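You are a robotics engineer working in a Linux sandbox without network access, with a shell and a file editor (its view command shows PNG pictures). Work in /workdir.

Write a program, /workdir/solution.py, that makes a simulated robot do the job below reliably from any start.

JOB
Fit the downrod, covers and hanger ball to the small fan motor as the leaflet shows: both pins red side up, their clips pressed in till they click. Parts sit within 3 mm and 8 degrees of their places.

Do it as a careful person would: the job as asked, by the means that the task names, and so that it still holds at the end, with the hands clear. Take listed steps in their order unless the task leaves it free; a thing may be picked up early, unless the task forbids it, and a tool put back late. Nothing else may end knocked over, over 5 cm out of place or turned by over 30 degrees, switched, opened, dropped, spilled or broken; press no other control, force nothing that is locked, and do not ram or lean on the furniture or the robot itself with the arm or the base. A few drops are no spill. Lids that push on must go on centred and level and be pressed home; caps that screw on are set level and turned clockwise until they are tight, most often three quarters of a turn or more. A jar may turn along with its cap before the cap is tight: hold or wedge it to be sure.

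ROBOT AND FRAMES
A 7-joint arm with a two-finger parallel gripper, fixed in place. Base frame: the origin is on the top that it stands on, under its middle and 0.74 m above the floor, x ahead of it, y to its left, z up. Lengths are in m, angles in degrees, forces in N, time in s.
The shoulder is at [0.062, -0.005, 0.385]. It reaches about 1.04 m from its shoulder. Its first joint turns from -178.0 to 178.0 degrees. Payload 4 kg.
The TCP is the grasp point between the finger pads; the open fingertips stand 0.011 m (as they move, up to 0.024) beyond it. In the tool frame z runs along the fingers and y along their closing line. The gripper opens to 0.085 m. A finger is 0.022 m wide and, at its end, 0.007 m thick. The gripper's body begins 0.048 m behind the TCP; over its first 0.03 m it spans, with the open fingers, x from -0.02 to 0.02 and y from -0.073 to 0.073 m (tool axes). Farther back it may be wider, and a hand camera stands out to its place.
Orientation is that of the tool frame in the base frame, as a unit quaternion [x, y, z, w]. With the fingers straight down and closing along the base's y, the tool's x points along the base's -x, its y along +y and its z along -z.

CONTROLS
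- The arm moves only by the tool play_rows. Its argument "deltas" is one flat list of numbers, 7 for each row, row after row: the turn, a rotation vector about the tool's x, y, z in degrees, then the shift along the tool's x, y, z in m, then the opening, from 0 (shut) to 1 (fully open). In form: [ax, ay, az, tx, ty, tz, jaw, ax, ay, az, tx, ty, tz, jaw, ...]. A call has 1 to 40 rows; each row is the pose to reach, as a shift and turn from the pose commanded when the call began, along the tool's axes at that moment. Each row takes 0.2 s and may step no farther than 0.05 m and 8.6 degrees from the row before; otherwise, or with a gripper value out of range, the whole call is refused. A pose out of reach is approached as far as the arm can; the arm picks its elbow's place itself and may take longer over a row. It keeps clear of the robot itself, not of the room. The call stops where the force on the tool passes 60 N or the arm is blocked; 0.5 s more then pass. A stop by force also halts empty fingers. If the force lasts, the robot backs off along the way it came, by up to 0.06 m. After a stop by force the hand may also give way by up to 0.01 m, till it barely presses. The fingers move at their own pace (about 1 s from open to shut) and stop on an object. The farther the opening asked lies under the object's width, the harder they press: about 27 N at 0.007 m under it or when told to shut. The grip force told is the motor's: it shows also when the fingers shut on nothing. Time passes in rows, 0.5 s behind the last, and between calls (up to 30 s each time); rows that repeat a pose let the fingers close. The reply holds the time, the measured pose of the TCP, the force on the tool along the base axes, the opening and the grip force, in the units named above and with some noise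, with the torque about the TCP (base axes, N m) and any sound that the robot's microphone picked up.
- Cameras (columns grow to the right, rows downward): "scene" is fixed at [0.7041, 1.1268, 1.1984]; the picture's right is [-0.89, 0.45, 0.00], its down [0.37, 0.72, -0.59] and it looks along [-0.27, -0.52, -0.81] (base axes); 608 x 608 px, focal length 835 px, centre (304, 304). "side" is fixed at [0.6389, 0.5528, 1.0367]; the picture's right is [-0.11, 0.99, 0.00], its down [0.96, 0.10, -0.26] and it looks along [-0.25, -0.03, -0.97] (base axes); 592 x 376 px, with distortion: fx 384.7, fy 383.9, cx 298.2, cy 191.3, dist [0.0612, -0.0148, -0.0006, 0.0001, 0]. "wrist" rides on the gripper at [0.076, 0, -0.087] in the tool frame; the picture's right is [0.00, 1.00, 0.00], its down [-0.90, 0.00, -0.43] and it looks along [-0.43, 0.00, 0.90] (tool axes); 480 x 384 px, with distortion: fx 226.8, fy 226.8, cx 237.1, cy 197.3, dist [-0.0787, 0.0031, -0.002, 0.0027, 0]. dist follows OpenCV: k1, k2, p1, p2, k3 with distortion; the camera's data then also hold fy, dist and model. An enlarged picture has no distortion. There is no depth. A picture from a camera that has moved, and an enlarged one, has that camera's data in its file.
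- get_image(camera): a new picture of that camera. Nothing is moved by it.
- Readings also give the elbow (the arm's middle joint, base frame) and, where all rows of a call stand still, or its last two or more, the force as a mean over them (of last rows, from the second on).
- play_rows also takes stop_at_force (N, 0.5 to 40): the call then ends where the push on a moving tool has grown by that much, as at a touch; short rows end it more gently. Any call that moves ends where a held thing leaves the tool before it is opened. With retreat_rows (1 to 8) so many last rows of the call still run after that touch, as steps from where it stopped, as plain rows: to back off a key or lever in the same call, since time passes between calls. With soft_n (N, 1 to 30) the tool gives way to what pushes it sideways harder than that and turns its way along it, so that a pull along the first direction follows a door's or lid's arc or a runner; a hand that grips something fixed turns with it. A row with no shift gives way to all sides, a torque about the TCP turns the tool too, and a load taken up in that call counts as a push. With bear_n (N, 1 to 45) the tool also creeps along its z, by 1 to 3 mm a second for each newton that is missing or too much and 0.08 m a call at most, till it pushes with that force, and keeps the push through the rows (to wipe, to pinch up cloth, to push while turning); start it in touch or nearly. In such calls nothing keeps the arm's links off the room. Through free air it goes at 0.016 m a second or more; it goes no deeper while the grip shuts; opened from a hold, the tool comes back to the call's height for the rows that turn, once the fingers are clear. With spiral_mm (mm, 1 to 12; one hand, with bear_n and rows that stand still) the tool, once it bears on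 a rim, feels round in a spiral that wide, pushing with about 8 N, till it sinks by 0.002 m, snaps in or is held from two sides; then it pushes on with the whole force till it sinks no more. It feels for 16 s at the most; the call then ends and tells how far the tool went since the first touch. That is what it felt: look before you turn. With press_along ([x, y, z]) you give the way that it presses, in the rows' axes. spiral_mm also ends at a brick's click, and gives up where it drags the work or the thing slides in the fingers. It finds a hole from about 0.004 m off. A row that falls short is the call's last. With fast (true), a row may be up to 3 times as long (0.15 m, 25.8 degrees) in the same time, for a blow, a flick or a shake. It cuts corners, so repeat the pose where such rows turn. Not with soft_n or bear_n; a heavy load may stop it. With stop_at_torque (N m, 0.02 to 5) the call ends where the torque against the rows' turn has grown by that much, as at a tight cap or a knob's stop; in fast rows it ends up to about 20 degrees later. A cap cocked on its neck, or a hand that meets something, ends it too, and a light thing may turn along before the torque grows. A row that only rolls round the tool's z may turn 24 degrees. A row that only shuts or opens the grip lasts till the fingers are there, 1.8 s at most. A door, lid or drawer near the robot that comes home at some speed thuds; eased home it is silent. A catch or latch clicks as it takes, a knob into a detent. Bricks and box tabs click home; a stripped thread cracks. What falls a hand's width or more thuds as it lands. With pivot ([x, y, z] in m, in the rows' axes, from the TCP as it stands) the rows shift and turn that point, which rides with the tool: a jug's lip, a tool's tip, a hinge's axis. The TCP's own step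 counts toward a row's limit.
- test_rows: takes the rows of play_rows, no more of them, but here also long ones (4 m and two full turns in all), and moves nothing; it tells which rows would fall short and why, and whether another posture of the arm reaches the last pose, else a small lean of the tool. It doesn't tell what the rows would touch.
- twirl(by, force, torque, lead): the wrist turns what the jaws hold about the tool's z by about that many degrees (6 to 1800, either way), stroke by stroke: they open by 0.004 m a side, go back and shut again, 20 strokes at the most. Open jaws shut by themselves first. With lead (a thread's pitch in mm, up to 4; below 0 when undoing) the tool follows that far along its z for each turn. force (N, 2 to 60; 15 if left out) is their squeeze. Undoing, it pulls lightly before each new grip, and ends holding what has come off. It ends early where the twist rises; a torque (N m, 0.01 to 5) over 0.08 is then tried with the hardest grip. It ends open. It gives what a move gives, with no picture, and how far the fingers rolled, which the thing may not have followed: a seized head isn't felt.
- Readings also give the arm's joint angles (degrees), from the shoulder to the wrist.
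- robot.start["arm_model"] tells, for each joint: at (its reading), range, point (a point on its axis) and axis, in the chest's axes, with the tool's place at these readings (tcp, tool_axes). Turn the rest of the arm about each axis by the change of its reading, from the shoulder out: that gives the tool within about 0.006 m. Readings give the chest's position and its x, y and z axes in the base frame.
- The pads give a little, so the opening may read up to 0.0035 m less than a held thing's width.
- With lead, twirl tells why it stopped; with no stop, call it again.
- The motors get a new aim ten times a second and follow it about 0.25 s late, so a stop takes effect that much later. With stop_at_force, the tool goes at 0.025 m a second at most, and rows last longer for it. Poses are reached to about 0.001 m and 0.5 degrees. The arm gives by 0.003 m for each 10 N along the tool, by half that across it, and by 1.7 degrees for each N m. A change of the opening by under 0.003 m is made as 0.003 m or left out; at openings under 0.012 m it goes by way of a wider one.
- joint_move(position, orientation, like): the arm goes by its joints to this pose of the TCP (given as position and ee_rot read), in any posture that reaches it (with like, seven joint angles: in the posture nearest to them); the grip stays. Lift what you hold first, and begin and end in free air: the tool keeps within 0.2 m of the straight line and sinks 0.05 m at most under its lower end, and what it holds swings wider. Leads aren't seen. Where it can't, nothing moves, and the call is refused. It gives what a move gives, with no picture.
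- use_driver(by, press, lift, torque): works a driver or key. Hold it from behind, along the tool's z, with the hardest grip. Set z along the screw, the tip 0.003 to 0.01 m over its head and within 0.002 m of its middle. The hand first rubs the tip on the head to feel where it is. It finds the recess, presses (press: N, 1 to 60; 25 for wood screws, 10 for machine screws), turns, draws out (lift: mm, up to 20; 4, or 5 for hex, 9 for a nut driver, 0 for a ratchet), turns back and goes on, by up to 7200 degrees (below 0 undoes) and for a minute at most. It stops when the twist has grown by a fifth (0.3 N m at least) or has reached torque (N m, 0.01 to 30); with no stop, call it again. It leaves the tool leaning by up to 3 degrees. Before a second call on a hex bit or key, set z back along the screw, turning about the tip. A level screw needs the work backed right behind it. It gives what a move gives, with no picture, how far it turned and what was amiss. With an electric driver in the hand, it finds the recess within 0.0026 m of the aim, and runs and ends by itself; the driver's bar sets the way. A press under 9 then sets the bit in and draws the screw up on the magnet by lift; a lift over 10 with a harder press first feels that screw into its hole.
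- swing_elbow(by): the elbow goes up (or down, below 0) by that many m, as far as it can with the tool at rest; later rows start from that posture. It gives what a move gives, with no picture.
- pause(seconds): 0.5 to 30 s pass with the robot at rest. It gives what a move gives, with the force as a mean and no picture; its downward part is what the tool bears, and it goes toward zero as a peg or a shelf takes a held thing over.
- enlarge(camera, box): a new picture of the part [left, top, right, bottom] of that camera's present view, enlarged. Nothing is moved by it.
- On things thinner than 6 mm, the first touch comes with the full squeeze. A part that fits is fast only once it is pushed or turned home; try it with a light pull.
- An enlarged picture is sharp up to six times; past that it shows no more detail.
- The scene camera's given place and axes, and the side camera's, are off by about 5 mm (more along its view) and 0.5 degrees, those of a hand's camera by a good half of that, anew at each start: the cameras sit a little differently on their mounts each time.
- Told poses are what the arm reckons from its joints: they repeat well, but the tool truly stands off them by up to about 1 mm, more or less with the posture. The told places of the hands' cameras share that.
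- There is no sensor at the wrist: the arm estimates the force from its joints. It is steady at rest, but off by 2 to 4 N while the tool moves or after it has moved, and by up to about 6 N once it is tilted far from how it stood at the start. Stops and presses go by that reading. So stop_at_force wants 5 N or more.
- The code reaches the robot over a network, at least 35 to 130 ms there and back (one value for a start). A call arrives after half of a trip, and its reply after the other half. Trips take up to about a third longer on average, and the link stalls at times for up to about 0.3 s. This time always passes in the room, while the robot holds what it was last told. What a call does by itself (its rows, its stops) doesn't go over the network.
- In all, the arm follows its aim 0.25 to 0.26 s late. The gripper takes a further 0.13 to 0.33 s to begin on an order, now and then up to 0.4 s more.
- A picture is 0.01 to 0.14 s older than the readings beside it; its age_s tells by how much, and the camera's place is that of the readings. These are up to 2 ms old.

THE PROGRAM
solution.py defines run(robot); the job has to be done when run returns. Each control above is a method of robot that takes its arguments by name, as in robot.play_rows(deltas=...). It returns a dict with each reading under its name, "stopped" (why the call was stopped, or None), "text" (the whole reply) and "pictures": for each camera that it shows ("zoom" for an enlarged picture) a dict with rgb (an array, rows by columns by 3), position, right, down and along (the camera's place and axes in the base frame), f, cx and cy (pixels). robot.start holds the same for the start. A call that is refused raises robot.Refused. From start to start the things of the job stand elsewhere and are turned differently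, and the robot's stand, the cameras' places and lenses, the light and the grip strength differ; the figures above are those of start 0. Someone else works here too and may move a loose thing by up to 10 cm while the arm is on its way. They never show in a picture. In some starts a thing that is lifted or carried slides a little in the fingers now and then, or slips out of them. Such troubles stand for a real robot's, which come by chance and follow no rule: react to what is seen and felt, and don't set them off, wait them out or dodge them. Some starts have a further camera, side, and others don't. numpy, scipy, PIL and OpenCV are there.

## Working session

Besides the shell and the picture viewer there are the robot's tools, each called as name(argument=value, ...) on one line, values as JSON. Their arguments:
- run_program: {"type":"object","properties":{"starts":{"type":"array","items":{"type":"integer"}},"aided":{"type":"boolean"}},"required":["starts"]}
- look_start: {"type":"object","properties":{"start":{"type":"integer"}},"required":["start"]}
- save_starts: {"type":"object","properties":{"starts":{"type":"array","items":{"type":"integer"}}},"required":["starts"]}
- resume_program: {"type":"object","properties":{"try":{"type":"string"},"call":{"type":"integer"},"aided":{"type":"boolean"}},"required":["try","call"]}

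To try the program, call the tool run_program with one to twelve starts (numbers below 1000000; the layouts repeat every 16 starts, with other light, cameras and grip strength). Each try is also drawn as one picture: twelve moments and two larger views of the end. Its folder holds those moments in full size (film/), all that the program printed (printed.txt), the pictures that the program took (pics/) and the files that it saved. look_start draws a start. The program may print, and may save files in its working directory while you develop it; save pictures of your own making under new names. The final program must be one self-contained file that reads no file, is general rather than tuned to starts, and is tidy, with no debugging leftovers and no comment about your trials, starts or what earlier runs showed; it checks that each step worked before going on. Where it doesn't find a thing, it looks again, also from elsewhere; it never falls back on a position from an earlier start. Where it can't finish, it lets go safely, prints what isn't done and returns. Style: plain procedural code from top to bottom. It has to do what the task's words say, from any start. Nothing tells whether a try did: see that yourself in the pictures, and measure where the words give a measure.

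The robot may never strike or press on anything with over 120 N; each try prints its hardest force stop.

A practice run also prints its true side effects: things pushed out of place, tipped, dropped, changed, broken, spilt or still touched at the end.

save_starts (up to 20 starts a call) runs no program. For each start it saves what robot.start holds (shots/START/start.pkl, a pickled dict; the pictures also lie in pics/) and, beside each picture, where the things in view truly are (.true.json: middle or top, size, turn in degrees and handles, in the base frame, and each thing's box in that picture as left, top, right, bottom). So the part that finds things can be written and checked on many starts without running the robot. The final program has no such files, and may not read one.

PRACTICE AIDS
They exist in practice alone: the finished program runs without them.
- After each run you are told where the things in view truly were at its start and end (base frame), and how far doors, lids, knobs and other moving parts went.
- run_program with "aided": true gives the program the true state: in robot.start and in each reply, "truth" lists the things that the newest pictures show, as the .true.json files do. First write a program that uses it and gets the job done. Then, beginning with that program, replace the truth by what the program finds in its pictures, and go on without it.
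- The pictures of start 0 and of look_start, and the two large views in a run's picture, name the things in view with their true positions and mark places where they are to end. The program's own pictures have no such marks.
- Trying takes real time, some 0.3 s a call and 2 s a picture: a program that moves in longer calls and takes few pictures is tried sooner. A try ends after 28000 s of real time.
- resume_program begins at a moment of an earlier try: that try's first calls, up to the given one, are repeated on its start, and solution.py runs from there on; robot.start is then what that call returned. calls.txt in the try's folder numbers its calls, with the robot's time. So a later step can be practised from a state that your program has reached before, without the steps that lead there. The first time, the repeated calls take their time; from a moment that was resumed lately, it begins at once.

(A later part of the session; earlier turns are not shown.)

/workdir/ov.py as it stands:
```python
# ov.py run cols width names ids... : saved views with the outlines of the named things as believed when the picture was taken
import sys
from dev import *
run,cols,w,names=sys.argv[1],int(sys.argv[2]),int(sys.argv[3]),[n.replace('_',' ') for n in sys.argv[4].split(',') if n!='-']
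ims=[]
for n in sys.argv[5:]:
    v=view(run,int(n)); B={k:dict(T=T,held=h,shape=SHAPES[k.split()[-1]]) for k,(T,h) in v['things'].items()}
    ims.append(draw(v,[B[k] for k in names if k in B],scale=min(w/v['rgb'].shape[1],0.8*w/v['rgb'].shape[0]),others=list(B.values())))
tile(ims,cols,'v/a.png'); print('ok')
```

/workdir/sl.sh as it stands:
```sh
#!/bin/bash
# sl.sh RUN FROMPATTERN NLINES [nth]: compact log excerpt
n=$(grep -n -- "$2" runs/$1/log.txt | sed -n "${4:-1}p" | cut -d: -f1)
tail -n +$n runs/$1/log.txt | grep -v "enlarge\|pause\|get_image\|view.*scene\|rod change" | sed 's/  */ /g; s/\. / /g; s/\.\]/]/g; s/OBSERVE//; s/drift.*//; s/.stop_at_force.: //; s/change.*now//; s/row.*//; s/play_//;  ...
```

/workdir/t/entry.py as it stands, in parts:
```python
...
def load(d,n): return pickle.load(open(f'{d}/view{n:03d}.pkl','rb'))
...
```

```bash
cd /workdir && ./sl.sh 039_start296 ">> push_through upper" 150 | cut -c1-175
```

```text
>> push_through upper pin
 #619  t 947.4 [55.8 0.3 249.5] [0.4 2.7 -179.5] F [0.1 -0.1 -0.3] w 12.0 
 v260 ok ['ball'] [] 0.86 [[0.87, 0.38], [0.84, 1.0]]  ball  [0.2 -0.3 195.2] [1.2 0.3 0.2] misfit [0.4 0.9 0.9]
 v262 ok ['upper pin', 'ball', 'rod'] [] 0.86 [[0.88, 0.81], [0.84, 0.2]]  upper pin  [43.4 0.4 227.5] [0.5 -0.2 0] misfit [27.2 0.5 0.3]
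 ball  [0.1 0.2 195.1] [0.6 0.2 0.1] misfit [0.3 1.2 0.3]
 #625  t 950.1 [36.1 -0.1 249.7] [0.4 2.7 -179.4] F [0.4 0.5 -1.6] w 12.0 
 v264 ok ['ball'] [] 0.89 [[0.93, 0.57], [0.85, 0.65]]  ball  [-0.6 0 195.1] [0.6 0.2 0.1] misfit [0.3 1.6 0.3]
 v266 ok ['upper pin', 'ball', 'rod'] [] 0.87 [[0.89, 0.63], [0.74, 0.05]]  upper pin  [23.1 0.6 227.2] [-0 0.6 0.5] misfit [7.9 0.3 0.9]
 ball  [-0.8 0.4 194.9] [0.5 0 0.2] misfit [0 1.6 0.3]
 #631  {7} t 954.1 [27.4 -1.1 249.7] [0.3 2.9 -179.4] F [0.7 0.8 -0.5] w 12.0 
 v268 ok ['ball'] [] 0.87 [[0.93, 0.52], [0.8, 0.47]]  ball  [-1.7 -0.1 194.9] [0.5 0 0.2] misfit [0 2.1 0.3]
 v270 ok ['upper pin', 'ball', 'rod'] [] 0.83 [[0.82, 0.64], [0.84, 0.19]]  upper pin  [13.9 0 226.8] [0.4 -0.2 -0.9] misfit [0 0.1 0.9]
 ball  [-2 0.1 194.7] [0.3 -0.1 0.4] misfit [-0.2 1.8 0.4]
>> let_go upper pin
 #637  t 957.2 [27.3 -0.9 249.5] [0.3 2.9 -179.4] F [0.5 0.8 -0.1] w 24.3 
 #638  t 959.6 [27.3 -0.2 299.4] [0.3 2.9 -179.4] F [0.8 -2.3 -0.2] w 24.3 
 v272 ok ['upper pin', 'ball', 'rod'] [] 0.81 [[0.77, 0.64], [0.84, 0.84]]  upper pin  [15.2 -0.2 226.6] [0.2 0.1 -0.5] misfit [0.4 0.5 0.6]
 ball  [-1.4 0.3 194.7] [0.4 0.2 0.2] misfit [-0.2 1.9 0.3]
DONE upper pin [0.4 0.5 0.6] [15.2 -0.2 226.6] [0.2 0.1 -0.5]
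==== checkpoint upper pin call 641
PLAN upper clip cpu 4 ('[0 5 57] [-90 0 180]', 'w 1 cost 0', 'direct short 0 roll 0')
>> pick upper clip
 #642  t 966.8 [26.8 -0.6 340.3] [0.3 2.7 -179.4] F [1 -1 -1.9] w 24.3 
 #643 joint t 972.7 [-246.4 -112.2 340.4] [179.9 25 -180] F [0.6 -0.5 -0.8] w 24.3 [-52 8 -23 117 -27 51 -89]
 #644  t 975.3 [-245.7 -111.6 109.1] [180 25.1 179.9] F [0.5 0.4 -1.2] w 24.3 
 v274 ok ['upper clip'] [] 0.99 [[0.99, 0.78], [0.99, 0.78]]  upper clip  [-205.9 -115.3 13.2] [-0.1 1.7 -0.4] 
 #648  t 977.9 [-245.8 -111.8 109.4] [-180 24.9 -180] F [0.6 0.2 -1] w 13.1 
 #649  t 979.3 [-245.9 -111.6 160.4] [180 25 -179.9] F [-0.7 -0.3 -1.4] w 13.1 
 #650 joint t 982.3 [-202.9 -109.9 160.3] [-90 -0.5 178.2] F [1.1 0.3 -1.1] w 13.1 [-5 33 0 116 4 32 -44]
 #651  t 983.5 [-202.6 -110.2 115.3] [-90 -0.5 178.2] F [1.8 -0.7 0.9] w 13.1 
 v276 ok ['upper clip'] [] 0.99 [[0.99, 0.78], [0.99, 0.78]]  upper clip  [-205.5 -115.4 13.3] [-0.3 1.8 -0.6] 
 #655  {8} t 987.8 [-205.7 -109.3 85.1] [-90 -0.4 -180] F [1.8 -0.8 0.1] w 13.1 
 v278 ok ['upper clip'] [] 0.92 [[0.87, 0.78], [0.96, 0.65]]  upper clip  [-205.8 -115.4 13.2] [-0.6 2.2 -0.2] 
 #659  {8} t 992.0 [-205.7 -108.5 69.7] [-90.1 -0.4 -179.6] F [2.5 -1.7 -0.7] w 13.1 
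 #660  t 993.4 [-205.2 -109.4 69.7] [-90.1 -0.4 -179.6] F [2.6 -1.8 -0.5] w 1.3 
>> lift upper clip
 #661  {9} t 995.2 [-205.4 -109.2 84.2] [-90.1 -0.4 -179.6] F [1.8 -0.7 -1.1] w 1.3 
 #662  t 997.3 [-205.4 -109.3 114.8] [-90.1 -0.4 -179.6] F [1.8 -0.4 -0.3] w 1.3 
 v280 ok ['upper clip'] [] 0.97 [[0.98, 0.47], [0.96, 0.63]]  upper clip  [-205.2 -115.7 58.2] [-0 -0.3 -0.3] 
>> bring_in upper clip
shows [-30 0 44] True
STATIONS upper clip [[-30.0, 0.0, 44.0], [0.0, 0.0, 24.0]]
LOW upper clip [317, 317, 317, 317] cpu 0
 #666  t 1003.5 [-51.6 5.5 317.2] [-89.6 -0.1 -179.8] F [0 -0 -1] w 1.3 
 v283 ok ['ball'] [] 0.93 [[0.91, 1.0], [0.95, 1.0]]  ball  [-0.8 -0.4 194.7] [0.4 0.2 0.2] misfit [-0.2 1.1 0.3]
 v285 ok ['upper clip', 'upper pin', 'ball'] [] 0.89 [[0.95, 0.49], [0.81, 0.69]]  upper clip  [-51.6 0.3 259.5] [0.4 0.1 -0.2] misfit [42.9 30.5 0.3]
 upper pin  [15.4 -0.7 226.3] [0.2 0.2 -2.1] misfit [-0.2 0.7 2.1]
 ball  [-0.4 -0.7 195] [0.4 0 0.2] misfit [0 1.5 0.2]
 v287LIKELIEST upper clip of 36 q 0.90 colour 1.00 [0 0.4 -0.5] [0 0 -0.2] cpu 1
SLID? upper clip False
 #674  {8} t 1010.2 [-21.2 4.5 297.8] [-89.6 -0.1 -179.8] F [1 -0.7 1.1] w 1.3 
 v289 ok ['upper clip', 'upper pin', 'ball'] [] 0.94 [[0.97, 0.49], [0.91, 0.66]]  upper clip  [-21.1 -1.8 242.7] [0.5 0.1 0.3] misfit [26.1 1 0.4]
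 upper pin  [15.5 -0.6 226.2] [0.4 0.2 -2.2] misfit [-0.1 0.8 2.2]
 ball  [-0.4 -0.8 195] [0.3 0 0.1] misfit [0.1 1.4 0.1]
 #678  {8} t 1012.8 [-21.1 5.5 293] [-90.1 -0.2 -179.9] F [1 -0.1 0.8] w 1.3 
 v291 ok ['upper clip', 'upper pin', 'ball'] [] 0.98 [[0.99, 0.49], [0.97, 0.62]]  upper clip  [-20.8 -0.8 237.8] [-0 0 0.6] misfit [21.2 0.2 0.7]
 upper pin  [15.5 -0.6 226.2] [0.5 0.3 -2.2] misfit [-0.1 0.9 2.2]
 ball  [-0.3 -0.9 195.1] [0.3 0 0.1] misfit [0.1 1.3 0.1]
 #682  {8} t 1015.5 [-21.5 6.2 289.9] [-89.7 -0.3 -179.6] F [1 0.3 0.9] w 1.3 
 v293 ok ['upper clip', 'upper pin', 'ball'] [] 0.94 [[0.96, 0.49], [0.91, 0.6]]  upper clip  [-21.1 -0.5 234.2] [0.2 -0.1 0.1] misfit [17.6 0.3 0.1]
 upper pin  [15.6 -0.5 226.2] [0.5 0.3 -2.3] misfit [-0.1 0.9 2.3]
 ball  [-0.3 -0.7 195.1] [0.3 0 0.1] misfit [0.1 1.3 0.1]
 #686  {8} t 1017.9 [-21.1 5 287.5] [-89.7 -0.4 -179.7] F [0.8 1.1 1.3] w 1.3 
>> find_hole upper clip
 #687  {6} t 1021.0 [-21 5.6 277.2] [-89.7 -0.4 -179.7] F [0.4 0.1 0.9] w 1.3 
 v295 ok ['upper clip', 'upper pin', 'ball'] [] 0.94 [[0.99, 0.42], [0.89, 0.37]]  upper clip  [-20.6 -0.7 221.5] [0.2 -0.1 0.3] misfit [4.9 0.4 0.3]
 upper pin  [15.5 -0.5 226.3] [0.5 0.2 -2] misfit [-0.1 0.8 2.1]
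 ball  [-0.4 -0.6 195] [0.4 -0 0.2] misfit [0.1 1.5 0.2]
>> click_home upper clip
>> press_down upper clip 9.394298890963569
 #691  t 1023.9 [-22.1 4.8 276.1] [-89.7 -0.4 -179.7] F [1 0.1 0.8] w 1.3 
 #692  t 1024.8 [-22.6 5.6 275.3] [-89.7 -0.4 -179.7] F [1.2 -0.4 0.5] w 1.3 
 #693  t 1025.8 [-21.4 6.2 273.7] [-89.7 -0.4 -179.7] F [0.8 -0.8 0.9] w 1.3 
 #694  t 1026.8 [-21.1 5.5 273] [-89.7 -0.4 -179.7] F [0.6 -0.3 2] w 1.3 
 #695  t 1027.7 [-22.1 5.3 272.6] [-89.7 -0.4 -179.6] F [1.1 -0.7 4.4] w 1.3 
 #696  t 1028.7 [-21.7 5.5 272.6] [-89.9 -0.6 -179.5] F [0.9 -0.6 6.6] w 1.3 
 #697  t 1029.7 [-21.1 5.6 272.8] [-89.9 -0.7 -179.5] F [0.6 -0.8 8.6] w 1.3 
 #698  t 1030.6 [-21.4 5.2 272.7] [-89.9 -0.6 -179.4] F [0.4 -0.5 10.1] w 1.3 
 #699  t 1031.6 [-21.5 5.2 272.6] [-89.9 -0.7 -179.3] F [0.3 -0.8 11.2] w 1.6 
 #700  t 1032.6 [-21.1 5.8 272.2] [-89.9 -0.7 -179.3] F [-0.2 -0.5 12.6] w 1.6 
 #701  t 1033.5 [-21.6 6 271.5] [-89.9 -0.7 -179.3] F [-0.6 -0.1 13.2] w 1.6 
 #702  t 1034.5 [-21.9 5.5 271.1] [-89.7 -0.7 -179.3] F [-0.7 0.4 14] w 1.6 
 #703  t 1035.5 [-21.5 5.4 269.2] [-89.8 -0.7 -179.1] F [-0.2 -0.5 14.2] w 1.3 
 #704  t 1036.5 [-21.5 5.7 269.1] [-89.7 -0.8 -179] F [-0.6 -0.6 16.6] w 1.3 
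 #705  t 1037.4 [-21.8 5.5 269] [-89.7 -0.8 -179] F [-0.4 -0.6 18.1] w 1.3 
 #706  t 1038.4 [-21.9 5.5 269] [-89.8 -0.8 -178.9] F [-0.7 -0.1 19.9] w 1.3 
 #707  t 1039.4 [-21.3 5.7 269] [-89.8 -0.9 -178.9] F [-1.6 0.1 21.7] w 1.3 
 #708  t 1040.3 [-21.2 5.7 268.9] [-89.8 -0.9 -178.8] F [-1.9 0.4 23.5] w 1.3 
 #709  t 1041.3 [-21.9 5.5 268.9] [-89.8 -1 -178.7] F [-1.3 -0 24.8] w 1.3 
 #710  t 1042.3 [-21.4 5.3 268.9] [-89.8 -1 -178.7] F [-2.3 0.8 27.2] w 1.3 
 #711  t 1043.3 [-21.4 5.5 268.8] [-89.8 -1 -178.5] F [-2 0.6 30.3] w 1.3 
 #712  t 1044.2 [-21.4 5.5 268.8] [-89.8 -1 -178.5] F [-2.3 0.9 32] w 1.3 
 #713  t 1045.2 [-21.4 5.3 268.8] [-89.8 -1.1 -178.4] F [-2.8 1.2 33.8] w 1.3 
 #714  t 1048.4 [-21.6 5 269.6] [-89.7 -0.4 -179.6] F [1.9 -1.2 3.6] w 1.3 
 #715  t 1049.2 [-21.9 5.6 269.5] [-89.7 -0.4 -179.6] F [2.1 -1.6 3.3] w 1.3 
 v297 ok ['upper pin', 'ball', 'rod'] [] 0.89 [[0.93, 0.75], [0.85, 0.83]]  upper pin  [14.8 -1.6 226.7] [0.9 -1.8 -8.8] misfit [0.5 0.4 9]
 ball  [-0.8 -1.6 194.9] [0.5 -1.7 0.8] misfit [-0 0.6 1.9]
 #719  {8} t 1053.0 [-21.6 1.8 270.3] [-89.6 4.5 -179.9] F [0.1 -1.9 2.9] w 1.3 
 v299 ok ['upper pin', 'ball', 'rod'] [] 0.90 [[0.94, 0.73], [0.86, 0.8]]  upper pin  [14.4 -2.8 226.7] [-0.5 -1.1 -4] misfit [0.5 0.2 4.2]
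 ball  [-1 -1.8 194.9] [0.6 -1.9 2] misfit [0 1.5 2.8]
 #723  {8} t 1055.9 [-21.6 -0.5 270.8] [-89.6 8 -179.8] F [1.4 -1.3 2.5] w 1.3 
 v301 ok ['upper pin', 'ball', 'rod'] [] 0.87 [[0.9, 0.75], [0.84, 0.79]]  upper pin  [14.1 -2.6 226.3] [-0.7 -0.7 -0.6] misfit [0.5 0.3 1.4]
 ball  [-1.3 -1.4 194.7] [0.7 -1.9 2.3] misfit [-0.4 2.5 3]
>> let_go upper clip
 #727  t 1059.5 [-21.8 -0.3 271.1] [-89.6 8.1 -179.6] F [1.7 -1.4 3.8] w 5.6 
 #728  {10} t 1061.3 [-21.9 3.9 286.3] [-89.6 8 -179.7] F [1.8 -1 -0.9] w 5.6 
 #729  t 1063.6 [-22.6 3.5 336.8] [-89.6 7.9 -179.7] F [3.1 -0.8 0.1] w 5.6 
>> inspect_clip upper clip
 #730  t 1065.0 [-22.8 3.6 339.8] [-89.6 8 -179.7] F [2.5 -0.7 0.3] w 5.6 
```

```bash
cd /workdir && ./sl.sh 039_start296 ">> inspect_clip upper" 130 | cut -c1-160
```

```text
>> inspect_clip upper clip
 #730  t 1065.0 [-22.8 3.6 339.8] [-89.6 8 -179.7] F [2.5 -0.7 0.3] w 5.6 
 #731 joint t 1068.9 [-63.7 -2.2 340.6] [-179.7 24.9 180] F [2.7 0.6 -0.8] w 5.6 [11 8 4 117 -26 38 -124]
 #732  t 1069.9 [-64.5 -2.3 310.5] [-179.8 24.8 179.9] F [1.6 -0.8 0.3] w 6.1 
 v303 ok ['ball'] [] 0.63 [[0.6, 1.0], [0.64, 1.0]]  ball  [0.6 0.3 194.7] [0.7 -1.9 2.3] misfit [-0.4 4.4 3]
 v305LIKELIEST upper clip of 25 q 0.99 colour 1.00 [-21.4 -2 215.6] [3 1.7 -7.1] cpu 1
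 ok ['upper clip', 'upper pin', 'ball'] [] 0.98 [[0.98, 0.91], [0.97, 0.6]]  upper clip  [-21.2 -1.8 215.1] [2.9 1.8 -7] misfit [-1.2 1 7.7]
 upper pin  [16 -0.8 226.3] [0.3 -0.3 -7.8] misfit [0.2 0.3 7.8]
 ball  [-0.2 -0.6 194.6] [0.7 -0 0.8] misfit [-0.5 2.1 0.9]
>> press_from_above upper clip
 #738  t 1074.5 [-64.4 -2.6 311.1] [-179.8 24.8 179.9] F [1.5 -0.9 0.2] w 0.0 
 #739  t 1076.1 [-63.9 -2.7 340.4] [-179.8 24.8 179.9] F [1.5 -1.5 -0.2] w 0.0 
 #740 joint t 1083.7 [-20.5 14.4 340] [0.2 0.2 165.2] F [-0.1 -0.8 -0.6] w 0.0 [31 22 -2 94 17 62 5]
 #741  t 1084.7 [-21.7 13.8 313.8] [0.2 0.3 165.1] F [0.2 -0.2 0.9] w 0.0 
 v307 ok ['ball'] [] 0.93 [[0.92, 0.97], [0.95, 1.0]]  ball  [0.3 -0.9 194.6] [0.7 -0 0.8] misfit [-0.5 1.5 0.9]
 #745  {8} t 1089.0 [-19.6 14.1 292.2] [0.7 -0.3 165.3] F [0.1 -2.3 -1.5] w 0.0 
 v309 ok ['ball'] [] 0.90 [[0.86, 1.0], [0.94, 1.0]]  ball  [-0.2 -0.8 194.6] [0.7 -0 0.8] misfit [-0.5 2.5 0.9]
 #749  {8} t 1093.6 [-21.2 12.8 282.2] [0.3 -0.4 165.1] F [-0.6 -2.1 -0.4] w 0.0 
>> press_down upper clip 7
 #750  t 1094.8 [-19.9 14.8 282] [0.3 -0.4 165.1] F [-0.4 -1.3 -1.4] w 0.0 
 v311 ok ['ball'] [] 0.88 [[0.88, 0.95], [0.88, 1.0]]  ball  [-0.2 -0.8 194.6] [0.8 -0 0.8] misfit [-0.5 2.1 0.9]
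 #754  t 1097.3 [-20.2 14.5 281.1] [0.3 -0.4 165.1] F [-0.2 -1.3 -1.5] w 0.0 
 v313 ok ['ball'] [] 0.86 [[0.88, 0.97], [0.85, 1.0]]  ball  [-0.4 -0.6 194.6] [0.8 -0 0.8] misfit [-0.5 2.4 0.9]
 #758  t 1099.8 [-21.3 14.1 280] [0.3 -0.4 165.1] F [-0.4 -0.8 -1.3] w 0.0 
 v315 ok ['ball'] [] 0.88 [[0.89, 0.95], [0.87, 0.99]]  ball  [-0.4 -0.7 194.6] [0.8 -0 0.8] misfit [-0.5 2 0.9]
 #762  t 1102.2 [-20.8 13.9 278.8] [0.3 -0.4 165.1] F [-0.3 -1 -1] w 0.0 
 v317 ok ['ball'] [] 0.87 [[0.88, 0.95], [0.86, 1.0]]  ball  [-0.5 -0.6 194.6] [0.8 -0 0.8] misfit [-0.5 2.2 0.9]
 #766  t 1104.7 [-20.2 13.4 278] [0.3 -0.4 165.1] F [0.1 -0.4 -0.6] w 0.0 
 v319 ok ['ball'] [] 0.88 [[0.89, 0.96], [0.87, 1.0]]  ball  [-0.4 -2.2 194.6] [0.8 -0 0.8] misfit [-0.5 1.3 0.9]
 #770  t 1107.2 [-20.4 11.8 278.2] [0.3 -0.4 165.1] F [0.4 -0.7 -0.9] w 0.0 
 v321 ok ['ball'] [] 0.89 [[0.88, 0.96], [0.89, 1.0]]  ball  [-0.5 -3.1 194.6] [0.8 -0 0.8] misfit [-0.5 1.6 0.9]
 #774  t 1109.8 [-20.4 11.5 277.7] [0.3 -0.4 165.1] F [0.4 0.1 0.8] w 0.0 
 v323 ok ['ball'] [] 0.85 [[0.89, 0.95], [0.81, 1.0]]  ball  [0.2 -3.5 194.6] [0.8 -0 0.8] misfit [-0.5 1.3 0.9]
 #778  t 1112.3 [-19.7 9.6 278.2] [0.3 -0.4 165.1] F [-0.4 0.3 1.1] w 0.0 
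 v325 ok ['ball'] [] 0.77 [[0.78, 0.96], [0.76, 1.0]]  ball  [1.1 -4 194.6] [0.8 -0 0.8] misfit [-0.5 1.2 0.9]
 #782  t 1114.9 [-18.7 9.2 277.8] [0.3 -0.4 165.1] F [-1.1 0.5 3] w 0.0 
 v327 ok ['ball'] [] 0.73 [[0.75, 0.96], [0.71, 1.0]]  ball  [1.6 -5.1 194.6] [0.8 -0 0.8] misfit [-0.5 1 0.9]
 #786  t 1118.0 [-18.7 8.2 277.6] [0.3 -0.5 165.1] F [-0.5 0.5 2.7] w 0.0 
 v329 ok ['ball'] [] 0.64 [[0.69, 0.99], [0.55, 1.0]]  ball  [0.8 -6 194.6] [0.8 -0 0.8] misfit [-0.5 2.3 0.9]
 #790  t 1121.0 [-18.6 8.1 277.1] [0.3 -0.5 165.1] F [-0.5 0.8 4.3] w 0.0 
 v331 ok ['ball'] [] 0.58 [[0.63, 0.97], [0.54, 1.0]]  ball  [0.4 -6.2 194.6] [0.8 -0 0.8] misfit [-0.5 2.2 0.9]
 #794  t 1124.1 [-19.4 6.5 277.2] [0.2 -0.6 165.1] F [0.3 1 4.9] w 0.0 
 v333 ok ['ball'] [] 0.55 [[0.6, 0.96], [0.5, 1.0]]  ball  [-0.3 -6.3 194.6] [0.8 -0 0.8] misfit [-0.5 2.6 0.9]
 #798  t 1127.3 [-20.1 6.7 277] [0.4 -0.8 165.1] F [-0.1 1.4 6.4] w 0.0 
 v335 ok ['ball'] [] 0.56 [[0.6, 0.95], [0.5, 1.0]]  ball  [-0.7 -6.4 194.6] [0.8 -0 0.8] misfit [-0.5 2.3 0.9]
 #802  t 1130.4 [-20.3 6.7 276.8] [0.4 -0.7 165.1] F [-0.5 2.1 8.1] w 0.0 
 v337 ok ['ball'] [] 0.55 [[0.6, 0.94], [0.49, 1.0]]  ball  [-1.1 -6.6 194.6] [0.8 -0 0.8] misfit [-0.5 2.2 0.9]
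 #806  t 1133.4 [-20.5 7.2 276.5] [0.4 -0.9 165.1] F [0.4 2.1 9.3] w 0.0 
 v339 ok ['ball'] [] 0.55 [[0.61, 0.95], [0.5, 1.0]]  ball  [-1.5 -6.4 194.6] [0.8 -0 0.8] misfit [-0.5 2.5 0.9]
 #810  t 1136.5 [-21.2 6.7 276.3] [0.5 -0.9 165.1] F [0.6 2.5 9.9] w 0.0 
 v341 BAD ['ball'] [] 0.54 [[0.6, 0.95], [0.5, 1.0]]  ball  [-1.5 -6.4 194.6] [0.8 -0 0.8] misfit [-0.5 2.1 0.9]
 #814  t 1139.3 [-21.4 6.5 276.2] [0.5 -0.9 165.1] F [0.5 3.2 11.5] w 0.0 
 v343 BAD ['ball'] [] 0.55 [[0.59, 0.96], [0.48, 1.0]]  ball  [-1.5 -6.4 194.6] [0.8 -0 0.8] misfit [-0.5 2.1 0.9]
 #818  t 1142.1 [-21.5 6.4 276.1] [0.5 -1 165] F [-0.4 4 15] w 0.0 
 v345 BAD ['ball'] [] 0.54 [[0.58, 0.96], [0.47, 1.0]]  ball  [-1.5 -6.4 194.6] [0.8 -0 0.8] misfit [-0.5 2.1 0.9]
 #822  t 1145.1 [-21.5 6.8 275.8] [0.4 -1.1 165] F [0.3 4.7 16.6] w 0.0 
 v347 BAD ['ball'] [] 0.55 [[0.57, 0.97], [0.52, 1.0]]  ball  [-1.5 -6.4 194.6] [0.8 -0 0.8] misfit [-0.5 2.1 0.9]
 #826  t 1148.1 [-21.7 6.9 275.8] [0.4 -1.1 165.1] F [0.1 5 16.6] w 0.0 
 v349 BAD ['ball'] [] 0.52 [[0.57, 0.99], [0.49, 1.0]]  ball  [-1.5 -6.4 194.6] [0.8 -0 0.8] misfit [-0.5 2.1 0.9]
 #830  t 1151.1 [-21.4 6.9 275.7] [0.5 -1.1 165.1] F [-0.7 6.1 18.7] w 0.0 
 v351 BAD ['ball'] [] 0.54 [[0.56, 0.98], [0.52, 1.0]]  ball  [-1.5 -6.4 194.6] [0.8 -0 0.8] misfit [-0.5 2.1 0.9]
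 #834  t 1154.0 [-21.3 7 275.5] [0.5 -1.3 165.1] F [-0.4 7.1 20.5] w 0.0 
 v353 BAD ['ball'] [] 0.55 [[0.58, 0.97], [0.53, 1.0]]  ball  [-1.5 -6.4 194.6] [0.8 -0 0.8] misfit [-0.5 2.1 0.9]
 #838  t 1157.1 [-21.4 7 275.5] [0.5 -1.2 164.9] F [-0 8.1 22] w 0.0 
 v355 BAD ['ball'] [] 0.51 [[0.56, 0.98], [0.5, 1.0]]  ball  [-1.5 -6.4 194.6] [0.8 -0 0.8] misfit [-0.5 2.1 0.9]
 #842  t 1160.1 [-21.6 6.9 275.3] [0.5 -1.2 165] F [0.6 8.9 23.7] w 0.0 
 v357 BAD ['ball'] [] 0.54 [[0.58, 0.98], [0.53, 1.0]]  ball  [-1.5 -6.4 194.6] [0.8 -0 0.8] misfit [-0.5 2.1 0.9]
 #846  t 1163.1 [-21.8 6.8 275.1] [0.5 -1.2 164.9] F [0.3 9.3 25.3] w 0.0 
 v359 ok ['ball'] [] 0.55 [[0.55, 0.98], [0.54, 1.0]]  ball  [-2.1 -7.9 194.6] [0.8 -0 0.8] misfit [-0.5 1.9 0.9]
 #850  t 1166.2 [-21.8 6 275.2] [0.7 -1.4 165] F [1 10.8 26.1] w 0.0 
 v361 ok ['ball'] [] 0.58 [[0.61, 0.97], [0.52, 1.0]] 
```

```bash
cd /workdir && cat > t/tr296.py <<'EOF'
import pickle,sys,numpy as np
d=sys.argv[1]
for v in map(int,sys.argv[2:]):
    dd=pickle.load(open(f'runs/{d}/view{v:03d}.pkl','rb')); K=np.linalg.inv(dd['things']['board'][0]); o=[]
    for t in dd['truth']:
        if ('clip' in t['name'] or 'pin' in t['name'] or 'ball' in t['name']) and t['centre'][2]>.2:
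            p=K[:3,:3]@(1000*np.array(t['centre']))+K[:3,3]; o.append('%s %s y%d t%d'%(t['name'].split()[-1],np.round(p,1),t['yaw'],t['tilt']))
    print(v,*o,sep=' | ')
print([t for t in dd['truth'] if 'clip' in t['name']][0])
EOF
python3 -m t.tr296 039_start296 293 295 297 299 301 303 305 311 317 319 323 331 361; python3 -m t.tr296 039_start295 279 281 283 285 289; grep -n "heard" runs/039_start296/log.txt | cut -c1-200; grep -n "^>>\|TROUBLE" runs/039_start296/log.txt | tail -50 | tr '\n' ' '
```

```text
293 | pin [-4.00e-01 -1.00e-01  2.27e+02] y45 t0 | ball [-4.0e-01 -1.0e-01  2.2e+02] y45 t0 | clip [-21.6   4.1 255. ] y45 t0
295 | pin [-4.00e-01 -1.00e-01  2.27e+02] y45 t0 | ball [-4.0e-01 -1.0e-01  2.2e+02] y45 t0 | clip [-20.9   3.4 242. ] y45 t0
297 | pin [ -1.1  -2.2 227. ] y46 t8 | ball [ -1.1  -2.2 220. ] y46 t2 | clip [-20.9   2.  236. ] y45 t7
299 | pin [ -1.1  -3.6 227. ] y44 t2 | ball [ -1.1  -3.6 221. ] y46 t3 | clip [-21.6   1.3 236. ] y45 t2
301 | pin [ -0.4  -2.9 227. ] y44 t2 | ball [ -1.8  -2.9 221. ] y45 t3 | clip [-21.6   1.3 237. ] y45 t2
303 | pin [-4.00e-01 -1.00e-01  2.27e+02] y46 t7 | ball [ -0.4  -1.5 220. ] y46 t1 | clip [-20.9   3.4 236. ] y47 t7
305 | pin [-4.00e-01 -1.00e-01  2.27e+02] y46 t7 | ball [ -0.4  -1.5 220. ] y46 t1 | clip [-20.9   3.4 236. ] y47 t7
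311 | pin [-4.00e-01 -1.00e-01  2.27e+02] y46 t7 | ball [ -0.4  -1.5 220. ] y46 t1 | clip [-20.9   3.4 236. ] y47 t7
317 | pin [-4.00e-01 -1.00e-01  2.27e+02] y46 t7 | ball [ -0.4  -1.5 220. ] y46 t1 | clip [-20.9   3.4 236. ] y47 t7
319 | pin [ -0.4  -2.9 227. ] y46 t10 | ball [ -0.4  -2.9 220. ] y46 t1 | clip [-20.9   2.  235. ] y47 t10
323 | pin [  0.3  -3.6 227. ] y47 t10 | ball [  0.3  -3.6 220. ] y46 t2 | clip [-2.02e+01 -1.00e-01  2.35e+02] y48 t10
331 | pin [  0.3  -6.5 227. ] y50 t11 | ball [  0.3  -6.5 221. ] y49 t3 | clip [-20.2  -3.  235. ] y50 t11
361 | pin [ -3.2  -8.6 227. ] y53 t13 | ball [ -3.2  -8.6 221. ] y52 t5 | clip [-23.   -5.8 234. ] y55 t13
{'name': 'spring clip', 'centre': [0.499, 0.162, 0.234], 'size': [0.001, 0.014, 0.041], 'yaw': 55.0, 'tilt': 13, 'foot_top_z': [0.212, 0.256]}
279 | ball [  0.5   1.  220. ] y92 t0 | pin [ -0.5   1.  227. ] y92 t0 | clip [-20.5   2.9 243. ] y91 t0
281 | ball [  0.6  -2.  220. ] y93 t2 | pin [  0.6  -3.  227. ] y93 t10 | clip [-20.5   0.9 235. ] y91 t9
283 | ball [  0.6  -3.  220. ] y93 t3 | pin [  0.6  -3.  227. ] y93 t5 | clip [-2.05e+01 -1.00e-01  2.36e+02] y91 t4
285 | ball [  0.6  -2.  220. ] y93 t2 | pin [  0.6  -2.  227. ] y93 t3 | clip [-1.95e+01 -1.00e-01  2.36e+02] y91 t1
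289 | ball [  0.5   1.  220. ] y93 t0 | pin [  0.5   1.  227. ] y93 t0 | clip [-19.5   2.9 237. ] y92 t0
{'name': 'spring clip', 'centre': [0.28, 0.42, 0.237], 'size': [0.001, 0.014, 0.041], 'yaw': 92.0, 'tilt': 0, 'foot_top_z': [0.217, 0.258]}
541: #270 play_  t 388.0 [-21.   25.6 141.6] [ 90.2  30.2 179.6] F [-0.7  6.5 16.8] w 1.3  {'heard': 'snap'} 
1804: #866 play_  t 1178.6 [-27.4   3.3 276.2] [  0.2  -0.6 164.9] F [ 0.5  4.  10.7] w 0.0  {'heard': 'snap'} 
1391:>> lift upper clip 1401:>> bring_in upper clip 1459:>> find_hole upper clip 1470:>> click_home upper clip 1471:>> press_down upper clip 9.394298890963569 1526:>> let_go upper clip 1530:>> inspect_clip upper clip 1550:>> press_from_above upper clip 1571:>> press_down upper clip 7 1806:TROUBLE the upper clip did not click 1807:>> recover upper clip 1809:>> inspect_clip upper clip 1828:>> square_up upper clip 1851:>> let_go upper clip 1855:>> inspect_clip upper clip 1875:>> square_up upper clip 1899:>> let_go upper clip 1903:>> inspect_clip upper clip 1923:>> right_pin upper clip 1925:>> pick upper pin 1951:>> roll_upright upper pin 1981:>> push_through upper pin 1998:>> let_go upper pin 2010:>> inspect_clip upper clip 2030:>> press_from_above upper clip 2051:>> press_down upper clip 7 2318:TROUBLE the upper clip did not click 2319:>> recover upper clip 2321:>> inspect_clip upper clip 2340:>> right_pin upper clip 2342:>> pick upper pin 2368:>> roll_upright upper pin 2388:>> push_through upper pin 2405:>> let_go upper pin 2417:>> inspect_clip upper clip 2437:>> square_up upper clip 2460:>> let_go upper clip 2464:>> inspect_clip upper clip 2484:>> square_up upper clip 2508:>> let_go upper clip 2512:>> inspect_clip upper clip 2532:>> press_from_above upper clip 2553:>> press_down upper clip 7 2796:TROUBLE the upper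 clip did not click 2797:>> recover upper clip 2799:>> inspect_clip upper clip 2845:>> inspect_pin upper pin 2861:>> right_pin upper clip 2862:>> search 3018:TROUBLE not found: upper pin 
```

```bash
cd /workdir && rm -f v/a.png && python3 ov.py 039_start296 3 420 - 294 296 304 295 297 305 && echo ok
```

```text
ok
ok
```

View /workdir/v/a.png

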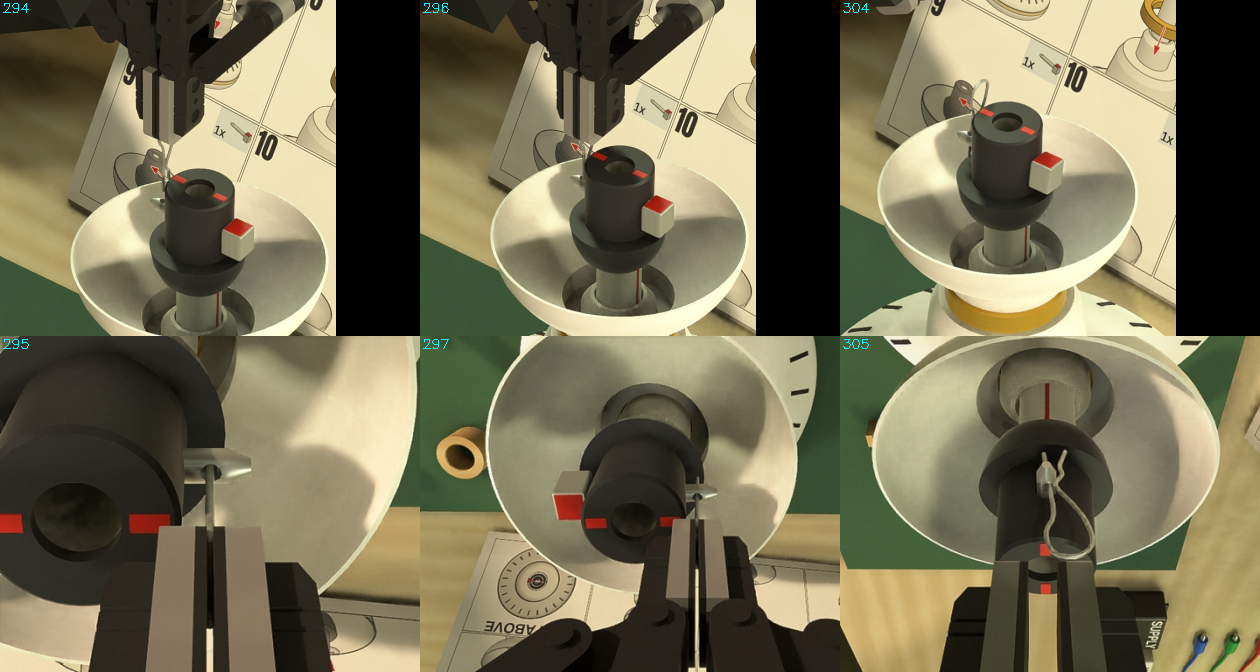

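```bash
cd /workdir && sed -n 1770,1830p runs/039_start296/log.txt | grep -v "view\|change\|get_im\|enlarge\|pause" | cut -c1-170; grep -n "heard" runs/039_start295/log.txt | cut -c1-160; grep -h "heard" runs/03[3-9]_*/log.txt | grep -o "'heard': '[^']*'" | sort | uniq -c
```

```text
OBSERVE ok ['ball'] [] 0.55 [[0.55, 0.98], [0.54, 1.0]] drift [-0.6 -0.7  0.1] [ 0.1  0.  -0.1]
 #850 play_  t 1166.2 [-21.8   6.  275.2] [  0.7  -1.4 165. ] F [ 1.  10.8 26.1] w 0.0   
OBSERVE ok ['ball'] [] 0.58 [[0.61, 0.97], [0.52, 1.0]] drift [-0.5 -0.8 -0.4] [ 0.1  0.  -0.1]
 #854 play_  t 1169.2 [-22.1   4.3 275.9] [  0.7  -1.4 164.9] F [ 0.6  9.5 28.6] w 0.0   
OBSERVE ok ['ball'] [] 0.56 [[0.6, 0.97], [0.54, 1.0]] drift [-0.5 -0.9 -0.6] [ 0.1  0.  -0.1]
 #858 play_  t 1172.2 [-22.8   4.7 275.5] [  0.6  -1.5 164.9] F [ 1.6  9.8 28.3] w 0.0   
OBSERVE BAD ['ball'] [] 0.55 [[0.6, 0.97], [0.49, 1.0]] drift [-0.5 -0.9 -0.6] [ 0.1  0.  -0.1]
 #862 play_  t 1175.0 [-22.8   4.5 275.4] [  0.6  -1.5 164.9] F [ 0.8 10.8 30.6] w 0.0   
OBSERVE ok ['ball'] [] 0.57 [[0.6, 0.97], [0.52, 1.0]] drift [-0.4 -1.  -0.7] [ 0.1  0.  -0.1]
 #866 play_  t 1178.6 [-27.4   3.3 276.2] [  0.2  -0.6 164.9] F [ 0.5  4.  10.7] w 0.0  {'heard': 'snap'} 
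 #867 play_  t 1180.5 [-31.5  20.7 304.9] [  0.2  -0.2 164.9] F [ 1.1 -0.1 -2.4] w 0.0   
TROUBLE the upper clip did not click
>> recover upper clip
 #868 play_  t 1183.0 [-30.6  19.9 355.3] [  0.2  -0.2 165. ] F [-0.8 -1.5 -1.7] w 0.0   
>> inspect_clip upper clip
 #869 joint  t 1191.6 [-64.5  -9.6 340.3] [-179.4   25.1 -179.9] F [2.7 0.  0.2] w 0.0   [  10    9    4  116  -27   38 -122]
 #870 play_  t 1192.6 [-65.5  -9.2 311.2] [-179.3   25.1 -179.8] F [-0.4 -0.6  1.3] w 0.0   
OBSERVE BAD ['ball'] [] 0.55 [[0.53, 0.88], [0.57, 1.0]] drift [0. 0. 0.] [0. 0. 0.]
LIKELIEST upper clip of 25 q 0.94 colour 1.00 [-23.8 -11.4 216.2] [12.8 -0.2 -8.7] cpu 1
OBSERVE ok ['upper clip', 'upper pin', 'ball'] [] 0.96 [[1.0, 0.9], [0.92, 0.71]] drift [-0.5 -0.2  0.1] [ 0. -0.  0.]
>> square_up upper clip
 #876 play_  t 1198.4 [-65.3  -9.1 311.5] [-179.3   25.1 -179.8] F [-0.4 -0.5  1.3] w 8.0   
 #877 play_  t 1199.7 [-64.9  -8.9 340.2] [-179.3   25.1 -179.8] F [ 0.4  0.5 -0. ] w 8.0   
516: #247 play_  t 378.9 [-22.3  25.9 144.7] [  90.9   31.9 -179.9] F [1.2 3.6 8.9] w 1.2  {'heard': 'snap'} 
1382: #643 play_  t 987.6 [-21.9   5.2 269.7] [ -88.3    1.4 -179.8] F [-0.9  1.7 14.3] w 1.2  {'heard': 'snap'} 
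    114 'heard': 'snap'
     14 'heard': 'thud'
      2 'heard': 'thud, thud'
```

```bash
cd /workdir && ls runs/039_start296 | grep -v "view\|state"; grep -n "^ *86[2-8]" runs/039_start296/calls.txt | cut -c1-400; sed -n 1795,1806p runs/039_start296/log.txt | cut -c1-200
```

```text
calls.txt
film
film.png
log.txt
pics
printed.txt
solution.py
862:862 1175.0 s play_rows
863:863 1176.2 s pause
864:864 1176.2 s enlarge
865:865 1176.3 s enlarge
866:866 1178.6 s play_rows
867:867 1180.5 s play_rows
868:868 1183.0 s play_rows
      ball change [0. 0. 0.] [-0.  0.  0.] now [ -2.8  -8.2 194.6] [ 0.8 -0.   0.8] misfit [-0.5  2.1  0.9]
 #862 play_  t 1175.0 [-22.8   4.5 275.4] [  0.6  -1.5 164.9] F [ 0.8 10.8 30.6] w 0.0   
 #863 pause {'seconds': 0.6} t 1176.2 [-22.8   4.3 275.4] [  0.6  -1.5 164.9] F [ 0.6 10.7 30.6] w 0.0   
 #864 enlarge wrist
   view 367 wrist
 #865 enlarge scene
   view 368 scene
OBSERVE ok ['ball'] [] 0.57 [[0.6, 0.97], [0.52, 1.0]] drift [-0.4 -1.  -0.7] [ 0.1  0.  -0.1]
      ball change [-0.2 -0.1  0. ] [-0. -0.  0.] now [ -3.   -8.3 194.6] [ 0.8 -0.   0.8] misfit [-0.5  2.2  0.9]
 #866 play_  t 1178.6 [-27.4   3.3 276.2] [  0.2  -0.6 164.9] F [ 0.5  4.  10.7] w 0.0  {'heard': 'snap'} 
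 #867 play_  t 1180.5 [-31.5  20.7 304.9] [  0.2  -0.2 164.9] F [ 1.1 -0.1 -2.4] w 0.0   
TROUBLE the upper clip did not click
```

```bash
cd /workdir; ls; cat build.sh; wc -l src/*.py; diff -r src src_039 && echo same
```

```text
__pycache__
build.sh
core.py
dev.py
e1.py
edit.py
lg.py
lib0.py
m1.txt
m2.txt
mont.py
ov.py
pics
resume.txt
runs
shots
sl.sh
solution.py
src
src_015
src_016
src_017
src_019
src_025
src_026
src_027
src_029
src_030
src_031
src_032
src_033
src_036
src_037
src_038
src_039
src_v1
src_v2
start0
stress.json
sv.py
t
tab.py
v
#!/bin/bash
# build.sh [test.py]: concatenates src into solution.py (with dev tracing and a test's run() if given); always refreshes core.py
cd /workdir; cat src/*.py > core.py
if [ -n "$1" ]; then cat core.py t/trace.py $1 > solution.py; else cp core.py solution.py; fi
python3 -m py_compile solution.py
   114 src/a_head.py
   140 src/b_shapes.py
    94 src/b_shapes2.py
   283 src/c_vision.py
   433 src/d_arm.py
   282 src/e_plan.py
    91 src/f_kit.py
   259 src/g_find.py
   957 src/h_fit.py
  2653 total
same
```

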